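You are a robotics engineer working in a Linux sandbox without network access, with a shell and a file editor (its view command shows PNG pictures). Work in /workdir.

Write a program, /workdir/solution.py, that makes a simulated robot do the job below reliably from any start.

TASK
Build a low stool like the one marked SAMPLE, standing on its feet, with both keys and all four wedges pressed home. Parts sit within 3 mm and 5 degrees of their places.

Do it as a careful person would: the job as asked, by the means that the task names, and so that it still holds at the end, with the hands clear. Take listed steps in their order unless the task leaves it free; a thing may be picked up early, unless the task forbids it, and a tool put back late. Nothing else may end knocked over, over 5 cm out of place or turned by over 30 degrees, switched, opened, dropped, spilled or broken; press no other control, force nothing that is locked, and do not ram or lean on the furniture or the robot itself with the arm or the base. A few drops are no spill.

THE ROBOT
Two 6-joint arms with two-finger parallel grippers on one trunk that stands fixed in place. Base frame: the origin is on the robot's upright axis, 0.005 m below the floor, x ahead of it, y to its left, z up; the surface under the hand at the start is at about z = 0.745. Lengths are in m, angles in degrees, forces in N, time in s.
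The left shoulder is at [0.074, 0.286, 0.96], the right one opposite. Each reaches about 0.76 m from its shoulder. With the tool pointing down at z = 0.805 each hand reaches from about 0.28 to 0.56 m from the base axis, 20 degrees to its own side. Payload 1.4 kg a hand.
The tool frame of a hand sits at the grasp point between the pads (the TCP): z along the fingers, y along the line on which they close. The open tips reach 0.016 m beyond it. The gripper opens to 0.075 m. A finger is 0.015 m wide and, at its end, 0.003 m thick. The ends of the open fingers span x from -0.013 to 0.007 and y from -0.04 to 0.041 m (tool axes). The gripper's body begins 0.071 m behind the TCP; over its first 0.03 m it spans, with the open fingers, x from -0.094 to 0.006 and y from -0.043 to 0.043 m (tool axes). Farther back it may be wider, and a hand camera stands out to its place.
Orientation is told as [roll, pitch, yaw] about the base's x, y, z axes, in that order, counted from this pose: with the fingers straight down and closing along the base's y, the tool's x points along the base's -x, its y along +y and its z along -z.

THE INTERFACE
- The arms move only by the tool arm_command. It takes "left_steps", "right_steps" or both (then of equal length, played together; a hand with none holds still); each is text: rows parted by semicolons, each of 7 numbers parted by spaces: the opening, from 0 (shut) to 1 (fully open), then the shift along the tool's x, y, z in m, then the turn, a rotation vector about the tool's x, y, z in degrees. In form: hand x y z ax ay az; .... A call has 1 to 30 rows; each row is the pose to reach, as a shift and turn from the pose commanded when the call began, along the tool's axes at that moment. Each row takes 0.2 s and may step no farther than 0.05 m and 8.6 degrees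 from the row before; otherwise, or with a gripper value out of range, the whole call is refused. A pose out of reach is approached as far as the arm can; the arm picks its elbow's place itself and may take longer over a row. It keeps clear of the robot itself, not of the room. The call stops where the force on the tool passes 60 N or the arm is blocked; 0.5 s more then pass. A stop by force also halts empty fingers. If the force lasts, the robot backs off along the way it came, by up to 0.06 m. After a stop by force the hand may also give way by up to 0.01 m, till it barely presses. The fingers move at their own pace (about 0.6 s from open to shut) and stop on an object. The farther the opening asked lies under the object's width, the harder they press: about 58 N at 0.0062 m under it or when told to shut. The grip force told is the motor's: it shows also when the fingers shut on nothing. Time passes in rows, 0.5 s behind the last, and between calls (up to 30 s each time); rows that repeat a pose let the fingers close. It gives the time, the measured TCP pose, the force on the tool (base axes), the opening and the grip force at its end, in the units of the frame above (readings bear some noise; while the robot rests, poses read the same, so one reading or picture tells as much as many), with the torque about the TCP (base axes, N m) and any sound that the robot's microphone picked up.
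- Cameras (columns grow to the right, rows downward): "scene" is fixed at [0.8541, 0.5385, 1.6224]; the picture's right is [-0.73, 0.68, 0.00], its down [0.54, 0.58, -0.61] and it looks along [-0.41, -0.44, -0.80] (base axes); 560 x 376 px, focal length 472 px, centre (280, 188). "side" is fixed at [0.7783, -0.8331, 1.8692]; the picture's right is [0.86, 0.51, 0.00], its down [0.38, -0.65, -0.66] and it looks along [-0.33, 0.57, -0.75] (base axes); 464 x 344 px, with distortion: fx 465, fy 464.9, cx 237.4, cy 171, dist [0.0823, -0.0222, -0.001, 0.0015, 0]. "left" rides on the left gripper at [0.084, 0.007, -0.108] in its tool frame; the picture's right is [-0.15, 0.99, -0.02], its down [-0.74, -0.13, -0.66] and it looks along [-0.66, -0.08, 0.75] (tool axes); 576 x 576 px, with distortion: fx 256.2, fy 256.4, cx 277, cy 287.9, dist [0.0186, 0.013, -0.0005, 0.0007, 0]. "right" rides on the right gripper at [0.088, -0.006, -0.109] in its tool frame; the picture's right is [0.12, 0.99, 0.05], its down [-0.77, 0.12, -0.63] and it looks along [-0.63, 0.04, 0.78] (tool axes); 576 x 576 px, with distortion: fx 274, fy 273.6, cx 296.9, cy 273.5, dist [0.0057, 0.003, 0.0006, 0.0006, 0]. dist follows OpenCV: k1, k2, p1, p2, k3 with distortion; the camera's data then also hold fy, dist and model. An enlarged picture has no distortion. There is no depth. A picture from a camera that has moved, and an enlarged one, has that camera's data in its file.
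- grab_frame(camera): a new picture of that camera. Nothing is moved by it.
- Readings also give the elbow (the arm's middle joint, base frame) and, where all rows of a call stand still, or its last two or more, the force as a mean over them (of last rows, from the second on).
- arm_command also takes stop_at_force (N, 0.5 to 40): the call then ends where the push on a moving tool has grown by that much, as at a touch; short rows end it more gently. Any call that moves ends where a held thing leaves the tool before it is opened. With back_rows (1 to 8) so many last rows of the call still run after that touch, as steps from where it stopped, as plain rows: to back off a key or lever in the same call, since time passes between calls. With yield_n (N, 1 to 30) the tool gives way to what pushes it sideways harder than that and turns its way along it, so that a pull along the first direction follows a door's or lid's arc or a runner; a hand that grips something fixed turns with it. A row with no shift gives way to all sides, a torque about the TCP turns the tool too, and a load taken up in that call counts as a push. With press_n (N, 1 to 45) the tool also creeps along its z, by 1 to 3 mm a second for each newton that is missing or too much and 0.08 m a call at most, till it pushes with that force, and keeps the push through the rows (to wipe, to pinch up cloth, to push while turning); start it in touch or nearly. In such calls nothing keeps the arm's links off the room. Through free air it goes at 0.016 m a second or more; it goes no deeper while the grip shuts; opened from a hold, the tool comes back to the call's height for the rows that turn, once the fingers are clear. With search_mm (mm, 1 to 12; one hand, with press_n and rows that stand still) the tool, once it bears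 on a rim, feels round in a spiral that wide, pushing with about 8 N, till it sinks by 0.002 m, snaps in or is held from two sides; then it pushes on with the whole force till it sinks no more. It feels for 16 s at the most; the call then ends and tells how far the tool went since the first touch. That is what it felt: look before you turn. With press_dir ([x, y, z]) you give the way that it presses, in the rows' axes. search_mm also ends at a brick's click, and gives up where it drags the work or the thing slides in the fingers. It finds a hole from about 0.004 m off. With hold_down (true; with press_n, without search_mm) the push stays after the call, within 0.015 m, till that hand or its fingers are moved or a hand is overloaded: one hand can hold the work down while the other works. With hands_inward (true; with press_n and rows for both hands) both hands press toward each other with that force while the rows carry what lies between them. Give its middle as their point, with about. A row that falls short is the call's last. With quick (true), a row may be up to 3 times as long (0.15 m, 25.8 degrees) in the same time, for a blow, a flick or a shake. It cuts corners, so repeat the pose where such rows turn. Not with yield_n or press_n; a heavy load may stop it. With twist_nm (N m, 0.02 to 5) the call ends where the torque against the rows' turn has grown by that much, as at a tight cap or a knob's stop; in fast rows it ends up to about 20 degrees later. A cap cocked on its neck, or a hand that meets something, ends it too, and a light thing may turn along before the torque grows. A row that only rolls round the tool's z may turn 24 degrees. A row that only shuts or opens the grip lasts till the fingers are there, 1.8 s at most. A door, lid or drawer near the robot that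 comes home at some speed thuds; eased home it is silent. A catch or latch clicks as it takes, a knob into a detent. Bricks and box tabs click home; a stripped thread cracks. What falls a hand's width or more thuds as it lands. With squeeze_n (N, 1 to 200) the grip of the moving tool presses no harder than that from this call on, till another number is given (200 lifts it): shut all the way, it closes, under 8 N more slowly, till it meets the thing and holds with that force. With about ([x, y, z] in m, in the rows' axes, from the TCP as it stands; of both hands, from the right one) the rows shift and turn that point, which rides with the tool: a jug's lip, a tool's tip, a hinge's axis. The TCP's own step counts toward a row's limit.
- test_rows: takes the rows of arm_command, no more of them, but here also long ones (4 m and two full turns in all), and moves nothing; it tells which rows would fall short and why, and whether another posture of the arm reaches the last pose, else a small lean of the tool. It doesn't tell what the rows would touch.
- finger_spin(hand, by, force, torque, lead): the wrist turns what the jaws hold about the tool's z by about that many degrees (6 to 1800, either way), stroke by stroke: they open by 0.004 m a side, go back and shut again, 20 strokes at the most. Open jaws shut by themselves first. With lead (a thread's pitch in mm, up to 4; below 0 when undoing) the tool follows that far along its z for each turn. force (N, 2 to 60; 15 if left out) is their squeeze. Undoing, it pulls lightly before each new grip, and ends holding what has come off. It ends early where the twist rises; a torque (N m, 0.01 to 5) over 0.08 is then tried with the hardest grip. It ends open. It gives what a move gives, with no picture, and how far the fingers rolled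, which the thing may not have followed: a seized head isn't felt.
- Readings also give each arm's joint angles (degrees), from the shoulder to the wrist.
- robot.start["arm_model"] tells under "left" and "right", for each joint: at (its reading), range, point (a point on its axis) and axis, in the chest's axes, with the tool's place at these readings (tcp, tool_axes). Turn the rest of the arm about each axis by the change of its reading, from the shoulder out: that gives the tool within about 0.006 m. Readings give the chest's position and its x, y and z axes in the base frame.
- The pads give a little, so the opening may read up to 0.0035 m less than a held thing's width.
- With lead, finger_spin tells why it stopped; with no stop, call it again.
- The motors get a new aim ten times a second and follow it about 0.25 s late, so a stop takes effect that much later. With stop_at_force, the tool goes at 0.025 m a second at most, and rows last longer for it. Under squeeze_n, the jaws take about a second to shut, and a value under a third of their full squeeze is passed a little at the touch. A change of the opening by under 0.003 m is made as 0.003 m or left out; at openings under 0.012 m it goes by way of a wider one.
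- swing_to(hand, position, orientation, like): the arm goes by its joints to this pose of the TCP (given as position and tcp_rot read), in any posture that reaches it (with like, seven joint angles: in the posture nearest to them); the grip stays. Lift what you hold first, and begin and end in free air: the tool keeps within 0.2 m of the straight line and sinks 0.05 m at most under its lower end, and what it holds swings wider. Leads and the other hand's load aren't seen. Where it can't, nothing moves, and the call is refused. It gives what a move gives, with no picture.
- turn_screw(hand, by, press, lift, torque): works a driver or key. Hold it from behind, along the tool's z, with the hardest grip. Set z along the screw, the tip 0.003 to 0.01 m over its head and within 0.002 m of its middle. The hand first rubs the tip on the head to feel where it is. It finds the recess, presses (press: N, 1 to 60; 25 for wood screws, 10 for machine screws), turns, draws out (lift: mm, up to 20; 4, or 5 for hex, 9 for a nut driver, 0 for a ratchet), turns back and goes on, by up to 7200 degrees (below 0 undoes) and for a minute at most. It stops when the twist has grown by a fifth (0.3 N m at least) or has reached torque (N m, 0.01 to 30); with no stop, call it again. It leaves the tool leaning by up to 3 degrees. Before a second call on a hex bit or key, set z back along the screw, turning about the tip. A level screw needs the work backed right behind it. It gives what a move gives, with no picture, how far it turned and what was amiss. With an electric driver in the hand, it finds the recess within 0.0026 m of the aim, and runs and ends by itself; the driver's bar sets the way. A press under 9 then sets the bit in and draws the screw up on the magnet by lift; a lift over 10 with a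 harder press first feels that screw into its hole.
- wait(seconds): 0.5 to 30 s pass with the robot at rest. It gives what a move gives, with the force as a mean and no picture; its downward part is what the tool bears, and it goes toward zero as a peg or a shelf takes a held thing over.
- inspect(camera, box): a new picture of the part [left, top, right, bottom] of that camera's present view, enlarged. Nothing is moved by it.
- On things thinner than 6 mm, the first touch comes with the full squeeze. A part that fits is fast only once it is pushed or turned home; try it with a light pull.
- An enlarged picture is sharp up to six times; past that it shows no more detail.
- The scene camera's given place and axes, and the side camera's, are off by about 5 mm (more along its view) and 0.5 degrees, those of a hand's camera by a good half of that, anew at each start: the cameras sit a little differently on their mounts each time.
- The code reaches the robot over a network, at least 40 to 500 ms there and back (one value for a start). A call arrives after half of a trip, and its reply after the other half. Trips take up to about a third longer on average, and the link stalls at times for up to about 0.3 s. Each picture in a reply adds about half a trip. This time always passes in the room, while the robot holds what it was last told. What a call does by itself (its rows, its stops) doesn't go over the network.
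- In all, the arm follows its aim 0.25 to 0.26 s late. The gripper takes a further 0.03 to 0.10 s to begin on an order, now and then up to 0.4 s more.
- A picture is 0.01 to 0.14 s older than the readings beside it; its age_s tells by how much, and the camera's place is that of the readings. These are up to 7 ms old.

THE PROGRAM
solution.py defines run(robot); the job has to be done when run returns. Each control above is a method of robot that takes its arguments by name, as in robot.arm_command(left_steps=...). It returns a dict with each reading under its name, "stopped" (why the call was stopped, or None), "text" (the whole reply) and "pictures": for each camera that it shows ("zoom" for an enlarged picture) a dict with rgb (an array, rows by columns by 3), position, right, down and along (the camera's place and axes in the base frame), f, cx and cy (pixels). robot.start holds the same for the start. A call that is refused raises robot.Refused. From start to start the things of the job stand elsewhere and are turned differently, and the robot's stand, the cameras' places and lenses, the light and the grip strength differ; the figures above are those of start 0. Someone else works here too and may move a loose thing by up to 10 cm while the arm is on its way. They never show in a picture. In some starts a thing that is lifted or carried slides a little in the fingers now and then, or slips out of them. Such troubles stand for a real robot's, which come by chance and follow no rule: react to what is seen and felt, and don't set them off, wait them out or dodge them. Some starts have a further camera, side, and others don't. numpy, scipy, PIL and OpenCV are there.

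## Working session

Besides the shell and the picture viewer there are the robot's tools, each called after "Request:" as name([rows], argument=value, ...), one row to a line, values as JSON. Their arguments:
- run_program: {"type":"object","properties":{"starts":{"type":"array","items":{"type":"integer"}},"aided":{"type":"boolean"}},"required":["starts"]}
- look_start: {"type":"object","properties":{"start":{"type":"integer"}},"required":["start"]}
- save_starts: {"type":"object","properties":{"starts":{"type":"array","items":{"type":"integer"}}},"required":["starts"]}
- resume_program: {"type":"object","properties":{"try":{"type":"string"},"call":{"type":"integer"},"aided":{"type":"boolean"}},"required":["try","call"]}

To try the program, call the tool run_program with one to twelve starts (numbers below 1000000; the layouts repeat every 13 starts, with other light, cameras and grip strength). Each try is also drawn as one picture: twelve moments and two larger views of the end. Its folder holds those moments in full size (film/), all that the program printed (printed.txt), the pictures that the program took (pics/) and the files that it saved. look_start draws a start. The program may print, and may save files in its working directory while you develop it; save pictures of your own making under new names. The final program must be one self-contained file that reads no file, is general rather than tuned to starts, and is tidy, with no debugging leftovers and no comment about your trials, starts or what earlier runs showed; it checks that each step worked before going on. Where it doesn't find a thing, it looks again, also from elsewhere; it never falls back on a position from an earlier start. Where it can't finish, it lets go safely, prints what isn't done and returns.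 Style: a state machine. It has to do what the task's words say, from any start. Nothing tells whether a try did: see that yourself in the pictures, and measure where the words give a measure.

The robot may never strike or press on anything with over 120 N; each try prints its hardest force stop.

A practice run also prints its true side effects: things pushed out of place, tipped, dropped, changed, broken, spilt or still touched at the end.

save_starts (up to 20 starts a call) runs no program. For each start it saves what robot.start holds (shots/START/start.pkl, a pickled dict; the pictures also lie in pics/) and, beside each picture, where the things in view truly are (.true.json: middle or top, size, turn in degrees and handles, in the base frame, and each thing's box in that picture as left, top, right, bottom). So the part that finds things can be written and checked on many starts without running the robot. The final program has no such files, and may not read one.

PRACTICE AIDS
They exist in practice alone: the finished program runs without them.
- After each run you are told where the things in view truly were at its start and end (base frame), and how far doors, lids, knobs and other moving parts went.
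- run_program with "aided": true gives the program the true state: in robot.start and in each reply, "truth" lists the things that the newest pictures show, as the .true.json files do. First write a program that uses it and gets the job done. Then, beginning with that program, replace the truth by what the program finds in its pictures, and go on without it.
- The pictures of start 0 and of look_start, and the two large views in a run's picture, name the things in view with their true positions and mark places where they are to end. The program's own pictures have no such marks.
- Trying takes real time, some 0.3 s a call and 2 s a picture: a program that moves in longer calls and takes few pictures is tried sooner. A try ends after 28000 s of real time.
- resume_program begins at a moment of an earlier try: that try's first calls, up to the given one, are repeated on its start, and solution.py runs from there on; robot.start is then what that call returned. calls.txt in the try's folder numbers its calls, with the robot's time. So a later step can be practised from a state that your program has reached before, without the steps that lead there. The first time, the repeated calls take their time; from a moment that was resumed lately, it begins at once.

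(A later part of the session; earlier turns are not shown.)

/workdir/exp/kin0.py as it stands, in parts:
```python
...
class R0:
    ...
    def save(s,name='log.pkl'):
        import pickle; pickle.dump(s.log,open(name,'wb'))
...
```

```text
  look 47 [175] RRc end 0.88/481 e[ 7.8  3.3 -2.2] z5.0 t1 | stretcher 0.97/211 e[ 6.6  3.5 -1.7] z54.0 t1   low: 
  look 48 [181] RL stretcher 0.96/201 e[ 6.3  2.7 -1.9] z54.0 t1 | end 0.80/88 e[ 7.2  2.4 -1.8] z5.0 t2   low: 
   second [47.9 -0.3  0. ] [-3.6 -2.2 -0.6] [ 1.1 -1.  -5. ]
Traceback (most recent call last):
  File "solution.py", line 2444, in run
    else: _run(robot)
          ~~~~^^^^^^^
  File "solution.py", line 2354, in run
    job.run(job.survey)
    ~~~~~~~^^^^^^^^^^^^
  File "solution.py", line 1947, in run
    state = state()
  File "solution.py", line 2140, in fit_second_end
    raise Setback("the second end doesn't go over the stretcher")
<run_path>.Setback: the second end doesn't go over the stretcher

start 7: the program crashed; ended at 73 s after 40 calls; force stops 0; side effects: none; picture: runs/034_start7/film.png
truly, at the start (base frame, m): stool stretcher middle [0.419, -0.132, 0.768], turned -80.0 degrees; stool end middle [0.663, -0.306, 0.824], turned -75.0 degrees; stool foot middle [0.592, -0.036, 0.758], turned 42.0 degrees; seat board middle [0.455, 0.182, 0.755], turned 19.0 degrees; tusk key middle [0.544, -0.368, 0.782], turned -75.0 degrees; stool end middle [0.683, -0.382, 0.824], turned -75.0 degrees; stool foot middle [0.325, 0.428, 0.758], turned -53.0 degrees; seat board middle [0.477, 0.288, 0.755], turned 26.0 degrees; tusk key middle [0.56, -0.425, 0.782], turned -75.0 degrees; tenon wedge middle [0.48, -0.336, 0.772], turned -75.0 degrees; tenon wedge middle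 [0.492, -0.382, 0.772], turned -75.0 degrees; tenon wedge middle [0.504, -0.429, 0.772], turned -75.0 degrees; tenon wedge middle [0.516, -0.475, 0.772], turned -75.0 degrees
truly, at the end (base frame, m): stool stretcher middle [0.364, 0.341, 0.768], turned 52.0 degrees; stool end middle [0.663, -0.306, 0.824], turned -75.0 degrees; stool foot middle [0.559, 0.027, 0.758], turned 43.0 degrees; seat board middle [0.455, 0.182, 0.755], turned 19.0 degrees; tusk key middle [0.544, -0.368, 0.782], turned -75.0 degrees; stool end middle [0.683, -0.382, 0.824], turned -75.0 degrees; stool foot middle [0.428, -0.014, 0.758], turned -69.0 degrees; seat board middle [0.477, 0.288, 0.755], turned 26.0 degrees; tusk key middle [0.56, -0.425, 0.782], turned -75.0 degrees; tenon wedge middle [0.48, -0.336, 0.772], turned -75.0 degrees; tenon wedge middle [0.492, -0.382, 0.772], turned -75.0 degrees; tenon wedge middle [0.504, -0.429, 0.772], turned -75.0 degrees; tenon wedge middle [0.516, -0.475, 0.772], turned -75.0 degrees; sample stool middle [0.811, 0.04, 0.833], turned -128.0 degrees
e call 6 real 25 cpu 9 scale 0.990 floor 747.0
sites 352 [26.4 26.7 26.9 27.3 27.4]
  move stretcher left aside [0.4 0.3] -129 tilt 24 at [24.8  0.  19.8]
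  move foot left slot [ 0.4 -0. ] -70 tilt 8 at [0.  0.  9.2]
  move foot left aside [ 0.5 -0.2] 22 tilt 40 at [ 0.  19.8 10.6]
  move foot right slot [ 0.5 -0.2] -70 tilt 8 at [0.  0.  9.2]
STATE clear_site call 6 real 42 cpu 15 scale 0.990 floor 747.0
 PLAN stretcher left at [24.8  0.  19.8] close y tilt 24 to [363.  338.3 747. ] -129
  look 1 [9] L stretcher 0.96/161 e[-8.2 -0.8  6.2] z0.0 t0   low: 
  look 2 [11] L stretcher 0.99/147 e[-7.9  0.2  4.1] z0.0 t0   low: 
  look 3 [15] L stretcher 0.96/145 e[-7.7 -0.   3.1] z38.0 t1   low: 
  look 4 [17] L stretcher 0.92/147 e[-0.6 -3.2 -5. ] z42.0 t1   low: 
  look 5 [23] L stretcher 0.98/146 e[-0.5 -2.4 -5.6] z0.0 t0   low: 
STATE clear_site call 23 real 79 cpu 17 scale 0.985 floor 740.7
 PLAN foot left at [0.  0.  9.2] close x tilt 8 to [423.  -17.  740.7] -70
  look 6 [25] L foot 0.89/131 e[ 2.5 -2.9 -4.7] z0.0 t0   low: 
  look 7 [27] L foot 0.91/159 e[ 2.4 -2.8 -4.1] z0.0 t0   low: 
  look 8 [31] L foot 0.93/148 e[ 1.5 -2.5 -4.1] z45.0 t0   low: 
  look 9 [33] L foot 0.91/143 e[-4.9 -0.9 -4.1] z36.0 t1   low: 
  look 10 [38] L foot 0.91/128 e[-4.5 -0.7 -4.2] z0.0 t0   low: 
STATE clear_site call 38 real 106 cpu 19 scale 0.985 floor 742.0
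 PLAN foot left at [ 0.  19.7 10.6] close x tilt 40 to [ 455.9 -164.8  742. ] 22
  look 11 [40] L foot 0.05/116 e[ 28.1 -65.6  -2.8] z0.0 t0   low: 
Traceback (most recent call last):
  File "solution.py", line 2444, in run
    else: _run(robot)
          ~~~~^^^^^^^
  File "solution.py", line 2354, in run
    job.run(job.survey)
    ~~~~~~~^^^^^^^^^^^^
  File "solution.py", line 1947, in run
    state = state()
  File "solution.py", line 1993, in clear_site
    self.hands.fetch(part, plan)
    ~~~~~~~~~~~~~~~~^^^^^^^^^^^^
  File "solution.py", line 1882, in fetch
    self.take(part, plan)
    ~~~~~~~~~^^^^^^^^^^^^
  File "solution.py", line 1858, in take
    if part not in self.watch([arm], [part]):
                   ~~~~~~~~~~^^^^^^^^^^^^^^^
  File "solution.py", line 1798, in watch
    raise Setback("the %s isn't where it should be" % node.kind)
<run_path>.Setback: the foot isn't where it should be

start 8: the program ran to its end; ended at 1012 s after 619 calls; force stops 0; side effects: none; picture: runs/034_start8/film.png
truly, at the start (base frame, m): stool stretcher middle [0.503, 0.099, 0.756], turned 1.0 degrees; stool end middle [0.613, -0.252, 0.808], turned -86.0 degrees; stool foot middle [0.543, -0.023, 0.747], turned -147.0 degrees; seat board middle [0.621, 0.526, 0.744], turned -153.0 degrees; tusk key middle [0.484, -0.29, 0.769], turned -86.0 degrees; stool end middle [0.618, -0.327, 0.808], turned -86.0 degrees; stool foot middle [0.437, 0.168, 0.747], turned 99.0 degrees; seat board middle [0.496, 0.314, 0.744], turned -145.0 degrees; tusk key middle [0.487, -0.346, 0.769], turned -86.0 degrees; tenon wedge middle [0.429, -0.25, 0.76], turned -86.0 degrees; tenon wedge middle [0.432, -0.295, 0.76], turned -86.0 degrees; tenon wedge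 middle [0.435, -0.339, 0.76], turned -86.0 degrees; tenon wedge middle [0.439, -0.384, 0.76], turned -86.0 degrees
truly, at the end (base frame, m): stool stretcher middle [0.437, -0.032, 0.808], turned -90.0 degrees; stool end middle [0.437, 0.057, 0.81], turned -90.0 degrees; stool foot middle [0.437, 0.057, 0.747], turned -90.0 degrees; seat board middle [0.469, -0.032, 0.869], turned 90.0 degrees; tusk key middle [0.438, 0.073, 0.819], turned -91.0 degrees; stool end middle [0.437, -0.121, 0.81], turned -91.0 degrees; stool foot middle [0.436, -0.121, 0.747], turned 89.0 degrees; seat board middle [0.405, -0.032, 0.869], turned 90.0 degrees; tusk key middle [0.436, -0.137, 0.822], turned 89.0 degrees; tenon wedge middle [0.406, 0.057, 0.881], turned -91.0 degrees; tenon wedge middle [0.469, 0.057, 0.881], turned -90.0 degrees; tenon wedge middle [0.405, -0.12, 0.881], turned -92.0 degrees; tenon wedge middle [0.468, -0.121, 0.881], turned -90.0 degrees
.0 t0   low: 
   lined up 11 [-2.8 -0.2  4.1] [-1.7 -0.2  0.1]
   slid [ 0.7 -1.  -6.2] [-2.4  0.2  1.3]
   straight [ 1.2 -1.  -7.7] [-3.8 -2.2 -1. ]
  look 100 [559] Rcs end 0.91/144 e[-6.6  1.7  0.8] z6.0 t0 | wedge 0.91/11 e[-6.   1.8  1. ] z137.0 t0   low: stretcher:0.54/40
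   seen [ 1.   0.5 -6. ] [ 2.1  1.  -0.2]
   proud 7.1
      sink left 4.3 force [-0.9 -0.3  0.9] side [-0.1 -0.8]
      sink left 2.5 force [1.6 0.4 1.1] side [-0.7  0.1]
      sink left 1.7 force [1.4 0.9 0.3] side [-1.2  0.6]
      sink left 1.7 force [1.5 1.5 0.3] side [-0.7  0.2]
      sink left 1.6 force [1.3 1.8 1.6] side [-0.5 -0.4]
      sink left 2.1 force [0.5 0.4 3.5] side [-0.7 -0.8]
      sink left 2.1 force [-3.7 -1.7  5.5] side [-0.8 -0. ]
      sink left 2.4 force [-1.7 -1.6  7.6] side [-1.1  0.3]
   >> [568] heard: snap
      press 15 force [-2.2 -1.5 11.6] moved [-0.2 -0.2 -1.7]
  look 101 [576] RRcs wedge 0.99/50 e[-6.5  1.6  1.2] z130.0 t0   low: 
   pin [-0.  -0.2  0.2] [-0.3  0.  -0.7]
STATE next_step call 576 real 1287 cpu 111 scale 0.937 floor 735.6
STATE start_pin call 576 real 1287 cpu 111 scale 0.937 floor 735.6
 PLAN wedge right at [ 0.   0.  26.2] close x tilt 16 to [ 462.3 -118.2  865.2] -90
  look 102 [578] R wedge 0.94/16 e[-4.2  1.6  0.1] z8.0 t0   low: 
  look 103 [580] R wedge 0.96/20 e[-4.2  1.6  0.1] z8.0 t0   low: 
  look 104 [588] RLRcs wedge 0.97/131 e[-4.   2.2  0.5] z52.0 t0   low: 
  look 105 [593] RRcs wedge 0.97/74 e[-6.3  1.9  1. ] z155.0 t1 | end 0.90/159 e[-6.5  1.6  0.7] z6.0 t0   low: 
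  look 106 [598] RRcs wedge 1.00/69 e[-5.8  2.2  0.1] z147.0 t11 | end 0.90/201 e[-6.6  1.7  0.6] z6.0 t0   low: stretcher:0.44/64
   lined up 11 [-3.4 -0.1  4.3] [1.4 0.2 1. ]
   slid [ 0.9 -0.7 -7.3] [1.2 2.6 1.9]
   straight [ 1.3 -1.5 -9.8] [-4.3 -2.5 -0.9]
  look 107 [606] Rcs end 0.91/157 e[-6.2  1.9  0.6] z6.0 t0 | wedge 0.83/12 e[-6.4  2.7  0.2] z133.0 t1   low: stretcher:0.50/61
   seen [ 0.5 -0.1 -9.8] [4.1 2.1 0.6]
   proud 3.3
      sink left 2.3 force [3.4 1.7 4.9] side [-0.4  0.4]
      sink left 2.0 force [0.6 0.5 9.3] side [-0.3 -0.1]
      press 15 force [ 1.1  0.7 17. ] moved [-0.5 -0.5 -1.3]
   >> [610] heard: snap
      press 25 force [-1.2 -0.8 21.3] moved [-1.3  0.1 -3.5]
  look 108 [618] RRcs wedge 0.99/55 e[-6.   2.7  1. ] z130.0 t0   low: stretcher:0.45/58
   pin [-0.1 -0.1  0.2] [-0.3  0.2  0.4]
STATE next_step call 618 real 1381 cpu 120 scale 0.937 floor 735.6
STATE finish call 618 real 1381 cpu 120 scale 0.937 floor 735.6

start 9: the program crashed; ended at 29 s after 9 calls; force stops 0; side effects: none; picture: runs/034_start9/film.png
truly, at the start (base frame, m): stool stretcher middle [0.499, -0.057, 0.756], turned 94.0 degrees; stool end middle [0.617, -0.261, 0.808], turned -86.0 degrees; stool foot middle [0.632, 0.052, 0.746], turned -91.0 degrees; seat board middle [0.513, 0.24, 0.743], turned 12.0 degrees; tusk key middle [0.488, -0.298, 0.769], turned -86.0 degrees; stool end middle [0.622, -0.336, 0.808], turned -86.0 degrees; stool foot middle [0.519, 0.444, 0.746], turned -89.0 degrees; seat board middle [0.504, 0.338, 0.743], turned 0.0 degrees; tusk key middle [0.492, -0.355, 0.769], turned -86.0 degrees; tenon wedge middle [0.433, -0.258, 0.759], turned -86.0 degrees; tenon wedge middle [0.436, -0.303, 0.759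], turned -86.0 degrees; tenon wedge middle [0.439, -0.348, 0.759], turned -86.0 degrees; tenon wedge middle [0.442, -0.393, 0.759], turned -86.0 degrees
truly, at the end (base frame, m): stool stretcher middle [0.499, -0.057, 0.756], turned 94.0 degrees; stool end middle [0.617, -0.261, 0.808], turned -86.0 degrees; stool foot middle [0.632, 0.052, 0.746], turned -91.0 degrees; seat board middle [0.513, 0.24, 0.743], turned 12.0 degrees; tusk key middle [0.488, -0.298, 0.769], turned -86.0 degrees; stool end middle [0.622, -0.336, 0.808], turned -86.0 degrees; stool foot middle [0.519, 0.444, 0.746], turned -89.0 degrees; seat board middle [0.504, 0.338, 0.743], turned 0.0 degrees; tusk key middle [0.492, -0.355, 0.769], turned -86.0 degrees; tenon wedge middle [0.433, -0.258, 0.759], turned -86.0 degrees; tenon wedge middle [0.436, -0.303, 0.759], turned -86.0 degrees; tenon wedge middle [0.439, -0.348, 0.759], turned -86.0 degrees; tenon wedge middle [0.442, -0.393, 0.759], turned -86.0 degrees
true floor 0.735 scale 0.9392857142857143
STATE survey call 0 real 0 cpu 4 scale 0.960 floor 740.0
  look 0 [6] csLR    low: 
STATE choose_site call 6 real 26 cpu 13 scale 0.946 floor 735.8
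sites 225 [22.9 23.1 23.3 23.4 23.4]
  move stretcher right aside [ 0.6 -0.5] -168 tilt 16 at [23.6  0.  18.9]
  move foot left slot [0.4 0. ] -90 tilt 16 at [0.  0.  9.8]
  move foot left slot [ 0.4 -0.1] -90 tilt 40 at [  0.  -18.9  10.6]
STATE clear_site call 6 real 47 cpu 19 scale 0.946 floor 735.8
 PLAN stretcher right at [23.6  0.  18.9] close y tilt 16 to [ 560.6 -453.3  735.8] -168
  look 1 [9] R stretcher 0.01/128 e[ -1.7 -11.    3. ] z0.0 t0   low: sample:0.14/23 board:0.36/31
Traceback (most recent call last):
  File "solution.py", line 2444, in run
    else: _run(robot)
          ~~~~^^^^^^^
  File "solution.py", line 2354, in run
    job.run(job.survey)
    ~~~~~~~^^^^^^^^^^^^
  File "solution.py", line 1947, in run
    state = state()
  File "solution.py", line 1993, in clear_site
    self.hands.fetch(part, plan)
    ~~~~~~~~~~~~~~~~^^^^^^^^^^^^
  File "solution.py", line 1882, in fetch
    self.take(part, plan)
    ~~~~~~~~~^^^^^^^^^^^^
  File "solution.py", line 1858, in take
    if part not in self.watch([arm], [part]):
                   ~~~~~~~~~~^^^^^^^^^^^^^^^
  File "solution.py", line 1798, in watch
    raise Setback("the %s isn't where it should be" % node.kind)
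<run_path>.Setback: the stretcher isn't where it should be

start 10: the program crashed; ended at 31 s after 13 calls; force stops 0; side effects: none; picture: runs/034_start10/film.png
truly, at the start (base frame, m): stool stretcher middle [0.677, -0.047, 0.77], turned -178.0 degrees; stool end middle [0.603, -0.165, 0.822], turned -83.0 degrees; stool foot middle [0.488, 0.077, 0.76], turned 97.0 degrees; seat board middle [0.437, 0.258, 0.758], turned 31.0 degrees; tusk key middle [0.476, -0.21, 0.783], turned -83.0 degrees; stool end middle [0.612, -0.24, 0.822], turned -83.0 degrees; stool foot middle [0.543, 0.604, 0.76], turned 161.0 degrees; seat board middle [0.549, 0.447, 0.758], turned -156.0 degrees; tusk key middle [0.483, -0.266, 0.783], turned -83.0 degrees; tenon wedge middle [0.42, -0.172, 0.774], turned -83.0 degrees; tenon wedge middle [0.425, -0.217, 0.774], turned -83.0 degrees; tenon wedge middle [0.43, -0.262, 0.774], turned -83.0 degrees; tenon wedge middle [0.436, -0.306, 0.774], turned -83.0 degrees
truly, at the end (base frame, m): stool stretcher middle [0.677, -0.047, 0.77], turned -178.0 degrees; stool end middle [0.603, -0.165, 0.822], turned -83.0 degrees; stool foot middle [0.488, 0.077, 0.76], turned 97.0 degrees; seat board middle [0.437, 0.258, 0.758], turned 31.0 degrees; tusk key middle [0.476, -0.21, 0.783], turned -83.0 degrees; stool end middle [0.612, -0.24, 0.822], turned -83.0 degrees; stool foot middle [0.543, 0.604, 0.76], turned 161.0 degrees; seat board middle [0.549, 0.447, 0.758], turned -156.0 degrees; tusk key middle [0.483, -0.266, 0.783], turned -83.0 degrees; tenon wedge middle [0.42, -0.172, 0.774], turned -83.0 degrees; tenon wedge middle [0.425, -0.217, 0.774], turned -83.0 degrees; tenon wedge middle [0.43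, -0.262, 0.774], turned -83.0 degrees; tenon wedge middle [0.436, -0.306, 0.774], turned -83.0 degrees
true floor 0.749 scale 0.9392857142857143
STATE survey call 0 real 0 cpu 4 scale 0.960 floor 740.0
  look 0 [6] csLR    low: 
STATE choose_site call 6 real 37 cpu 11 scale 0.957 floor 736.4
sites 156 [23.9 24.2 24.3 24.4 25. ]
  move board left aside [0.3 0.5] 90 tilt 0 at [0.  0.  8.5]
  move foot left slot [0.4 0.1] -80 tilt 8 at [0.  0.  9.2]
  move foot left slot [ 0.4 -0.1] -80 tilt 32 at [  0.  -19.1  10.5]
STATE clear_site call 6 real 58 cpu 17 scale 0.957 floor 736.4
 PLAN board left at [0.  0.  8.5] close y tilt 0 to [340.8 534.9 736.4] 90
  look 1 [9] L board 0.88/179 e[-13.7  14.9   2.2] z0.0 t0   low: sample:0.43/49 foot:0.51/44 foot:0.53/49
  look 2 [11] L board 0.99/213 e[-14.4  14.4   4.2] z0.0 t0   low: foot:0.38/8
Traceback (most recent call last):
  File "solution.py", line 2444, in run
    else: _run(robot)
          ~~~~^^^^^^^
  File "solution.py", line 2354, in run
    job.run(job.survey)
    ~~~~~~~^^^^^^^^^^^^
  File "solution.py", line 1947, in run
    state = state()
  File "solution.py", line 1993, in clear_site
    self.hands.fetch(part, plan)
    ~~~~~~~~~~~~~~~~^^^^^^^^^^^^
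  File "solution.py", line 1882, in fetch
    self.take(part, plan)
    ~~~~~~~~~^^^^^^^^^^^^
  File "solution.py", line 1864, in take
    rig.settle(arm, target(0), 0.002, tries=3)
    ~~~~~~~~~~^^^^^^^^^^^^^^^^^^^^^^^^^^^^^^^^
  File "solution.py", line 1126, in settle
    raise Setback("the %s hand bears on something" % arm.hand)
<run_path>.Setback: the left hand bears on something

start 11: the program crashed; ended at 30 s after 9 calls; force stops 0; side effects: none; picture: runs/034_start11/film.png
truly, at the start (base frame, m): stool stretcher middle [0.477, -0.21, 0.766], turned 86.0 degrees; stool end middle [0.511, -0.432, 0.82], turned -99.0 degrees; stool foot middle [0.599, -0.16, 0.757], turned -30.0 degrees; seat board middle [0.527, 0.081, 0.754], turned -23.0 degrees; tusk key middle [0.377, -0.44, 0.78], turned -99.0 degrees; stool end middle [0.499, -0.508, 0.82], turned -99.0 degrees; stool foot middle [0.63, 0.293, 0.757], turned -147.0 degrees; seat board middle [0.537, 0.191, 0.754], turned -14.0 degrees; tusk key middle [0.368, -0.498, 0.78], turned -99.0 degrees; tenon wedge middle [0.331, -0.387, 0.77], turned -99.0 degrees; tenon wedge middle [0.324, -0.433, 0.77], turned -99.0 degrees; tenon wedge middle [0.317, -0.479, 0.77], turned -99.0 degrees; tenon wedge middle [0.31, -0.525, 0.77], turned -99.0 degrees
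truly, at the end (base frame, m): stool stretcher middle [0.477, -0.21, 0.766], turned 86.0 degrees; stool end middle [0.511, -0.432, 0.82], turned -99.0 degrees; stool foot middle [0.599, -0.16, 0.757], turned -30.0 degrees; seat board middle [0.527, 0.081, 0.754], turned -23.0 degrees; tusk key middle [0.377, -0.44, 0.78], turned -99.0 degrees; stool end middle [0.499, -0.508, 0.82], turned -99.0 degrees; stool foot middle [0.63, 0.293, 0.757], turned -147.0 degrees; seat board middle [0.537, 0.191, 0.754], turned -14.0 degrees; tusk key middle [0.368, -0.498, 0.78], turned -99.0 degrees; tenon wedge middle [0.331, -0.387, 0.77], turned -99.0 degrees; tenon wedge middle [0.324, -0.433, 0.77], turned -99.0 degrees; tenon wedge middle [0.317, -0.479, 0.77], turned -99.0 degrees; tenon wedge middle [0.31, -0.525, 0.77], turned -99.0 degrees; sample stool middle [0.879, -0.135, 0.829], turned -125.0 degrees
true floor 0.745 scale 0.9678571428571429
STATE survey call 0 real 0 cpu 4 scale 0.960 floor 740.0
  look 0 [6] csLR    low: 
STATE choose_site call 6 real 24 cpu 9 scale 0.983 floor 739.5
sites 1238 [19.1 19.3 19.4 19.4 19.5]
  move stretcher right aside [ 0.5 -0.4] 170 tilt 8 at [ 0.   0.  19.7]
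  move foot right slot [ 0.4 -0.1] -100 tilt 24 at [  0.  -19.7  10.2]
  move foot left aside [ 0.4 -0.2] 22 tilt 40 at [ 0.  19.7 10.6]
  move foot right slot [ 0.4 -0.3] -100 tilt 0 at [0.  0.  8.5]
STATE clear_site call 6 real 74 cpu 21 scale 0.983 floor 739.5
 PLAN stretcher right at [ 0.   0.  19.7] close y tilt 8 to [ 463.  -361.1  739.5] 170
  look 1 [9] R stretcher 0.07/51 e[-10.6 -23.   -3.6] z0.0 t0   low: board:0.13/22 foot:0.17/77
Traceback (most recent call last):
  File "solution.py", line 2444, in run
    else: _run(robot)
          ~~~~^^^^^^^
  File "solution.py", line 2354, in run
    job.run(job.survey)
    ~~~~~~~^^^^^^^^^^^^
  File "solution.py", line 1947, in run
    state = state()
  File "solution.py", line 1993, in clear_site
    self.hands.fetch(part, plan)
    ~~~~~~~~~~~~~~~~^^^^^^^^^^^^
  File "solution.py", line 1882, in fetch
    self.take(part, plan)
    ~~~~~~~~~^^^^^^^^^^^^
  File "solution.py", line 1858, in take
    if part not in self.watch([arm], [part]):
                   ~~~~~~~~~~^^^^^^^^^^^^^^^
  File "solution.py", line 1798, in watch
    raise Setback("the %s isn't where it should be" % node.kind)
<run_path>.Setback: the stretcher isn't where it should be

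start 12: the program crashed; ended at 25 s after 9 calls; force stops 0; side effects: none; picture: runs/034_start12/film.png
truly, at the start (base frame, m): stool stretcher middle [0.467, -0.015, 0.752], turned -82.0 degrees; stool end middle [0.596, -0.25, 0.806], turned -93.0 degrees; stool foot middle [0.582, 0.079, 0.742], turned 60.0 degrees; seat board middle [0.536, 0.236, 0.739], turned -10.0 degrees; tusk key middle [0.464, -0.273, 0.765], turned -93.0 degrees; stool end middle [0.592, -0.328, 0.806], turned -93.0 degrees; stool foot middle [0.572, 0.483, 0.742], turned -81.0 degrees; seat board middle [0.549, 0.358, 0.739], turned -3.0 degrees; tusk key middle [0.461, -0.331, 0.765], turned -93.0 degrees; tenon wedge middle [0.413, -0.224, 0.756], turned -93.0 degrees; tenon wedge middle [0.411, -0.271, 0.756], turned -93.0 degrees; tenon wedge middle [0.408, -0.317, 0.756], turned -93.0 degrees; tenon wedge middle [0.406, -0.364, 0.756], turned -93.0 degrees
truly, at the end (base frame, m): stool stretcher middle [0.467, -0.015, 0.752], turned -82.0 degrees; stool end middle [0.596, -0.25, 0.806], turned -93.0 degrees; stool foot middle [0.582, 0.079, 0.742], turned 60.0 degrees; seat board middle [0.536, 0.236, 0.739], turned -10.0 degrees; tusk key middle [0.464, -0.273, 0.765], turned -93.0 degrees; stool end middle [0.592, -0.328, 0.806], turned -93.0 degrees; stool foot middle [0.572, 0.483, 0.742], turned -81.0 degrees; seat board middle [0.549, 0.358, 0.739], turned -3.0 degrees; tusk key middle [0.461, -0.331, 0.765], turned -93.0 degrees; tenon wedge middle [0.413, -0.224, 0.756], turned -93.0 degrees; tenon wedge middle [0.411, -0.271, 0.756], turned -93.0 degrees; tenon wedge middle [0.408, -0.317, 0.756], turned -93.0 degrees; tenon wedge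 middle [0.406, -0.364, 0.756], turned -93.0 degrees; sample stool middle [0.843, 0.063, 0.815], turned -103.0 degrees
true floor 0.73 scale 0.9678571428571429
STATE survey call 0 real 0 cpu 4 scale 0.960 floor 740.0
  look 0 [6] csLR    low: 
STATE choose_site call 6 real 27 cpu 9 scale 0.962 floor 732.2
sites 56 [25.4 25.5 26.2 26.8 27.2]
  move stretcher right aside [ 0.7 -0.2] 142 tilt 46 at [48.1  0.  19.2]
  move foot left slot [0.5 0.1] -90 tilt 24 at [ 0.   0.  10.2]
  move foot left slot [ 0.5 -0.1] -90 tilt 40 at [  0.  -19.2  10.6]
STATE clear_site call 6 real 49 cpu 14 scale 0.962 floor 732.2
 PLAN stretcher right at [48.1  0.  19.2] close y tilt 46 to [ 686.7 -186.6  732.2] 142
  look 1 [9] R stretcher 0.11/113 e[-3.6  4.1  1.5] z0.0 t0   low: 
Traceback (most recent call last):
  File "solution.py", line 2444, in run
    else: _run(robot)
          ~~~~^^^^^^^
  File "solution.py", line 2354, in run
    job.run(job.survey)
    ~~~~~~~^^^^^^^^^^^^
  File "solution.py", line 1947, in run
    state = state()
  File "solution.py", line 1993, in clear_site
    self.hands.fetch(part, plan)
    ~~~~~~~~~~~~~~~~^^^^^^^^^^^^
  File "solution.py", line 1882, in fetch
    self.take(part, plan)
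    ~~~~~~~~~^^^^^^^^^^^^
  File "solution.py", line 1858, in take
    if part not in self.watch([arm], [part]):
                   ~~~~~~~~~~^^^^^^^^^^^^^^^
  File "solution.py", line 1798, in watch
    raise Setback("the %s isn't where it should be" % node.kind)
<run_path>.Setback: the stretcher isn't where it should be
```

```bash
cd /workdir
ls runs/034_start9/pics; cat runs/034_start9/pics/*right.json | tail -c 900; python3 - <<'EOF'
from PIL import Image
ims=[]
for s in (9,11,12):
    a=Image.open(f'runs/034_start{s}/look000.jpg'); ims.append(a.crop((0,576,576,1152)))
for s in (9,11,12):
    ims.append(Image.open(f'runs/034_start{s}/look001.jpg'))
M=Image.new('RGB',(1728,1152))
for j,i in enumerate(ims): M.paste(i,(576*(j%3),576*(j//3)))
M.save('m.png')
EOF
```

```text
000_left.json
000_left.png
000_right.json
000_right.png
000_scene.json
000_scene.png
000_side.json
000_side.png
003_scene.json
003_scene.png
004_side.json
004_side.png
005_left.json
005_left.png
006_right.json
006_right.png
010_right.json
010_right.png
{"position": [0.1829, -0.4714, 1.1163], "right": [-0.0201, 0.9998, -0.0021], "down": [0.7435, 0.0164, 0.6685], "along": [0.6684, 0.0119, -0.7437], "f": 255.2, "cx": 287.9, "cy": 291.8, "fy": 254.8, "dist": [0.0284, 0.0067, -0.001, 0.0003, 0], "model": "radial", "age_s": 0.028}{"position": [0.1872, -0.348, 1.0997], "right": [-0.0354, 0.9993, 0.0039], "down": [0.5435, 0.0159, 0.8392], "along": [0.8386, 0.0319, -0.5438], "f": 255.2, "cx": 287.9, "cy": 291.8, "fy": 254.8, "dist": [0.0284, 0.0067, -0.001, 0.0003, 0], "model": "radial", "age_s": 0.033}{"position": [0.4963, -0.1819, 0.8722], "right": [-0.9938, -0.1005, 0.0487], "down": [-0.0155, 0.5562, 0.8309], "along": [-0.1106, 0.8249, -0.5543], "f": 255.2, "cx": 287.9, "cy": 291.8, "fy": 254.8, "dist":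 [0.0284, 0.0067, -0.001, 0.0003, 0], "model": "radial", "age_s": 0.014}
```

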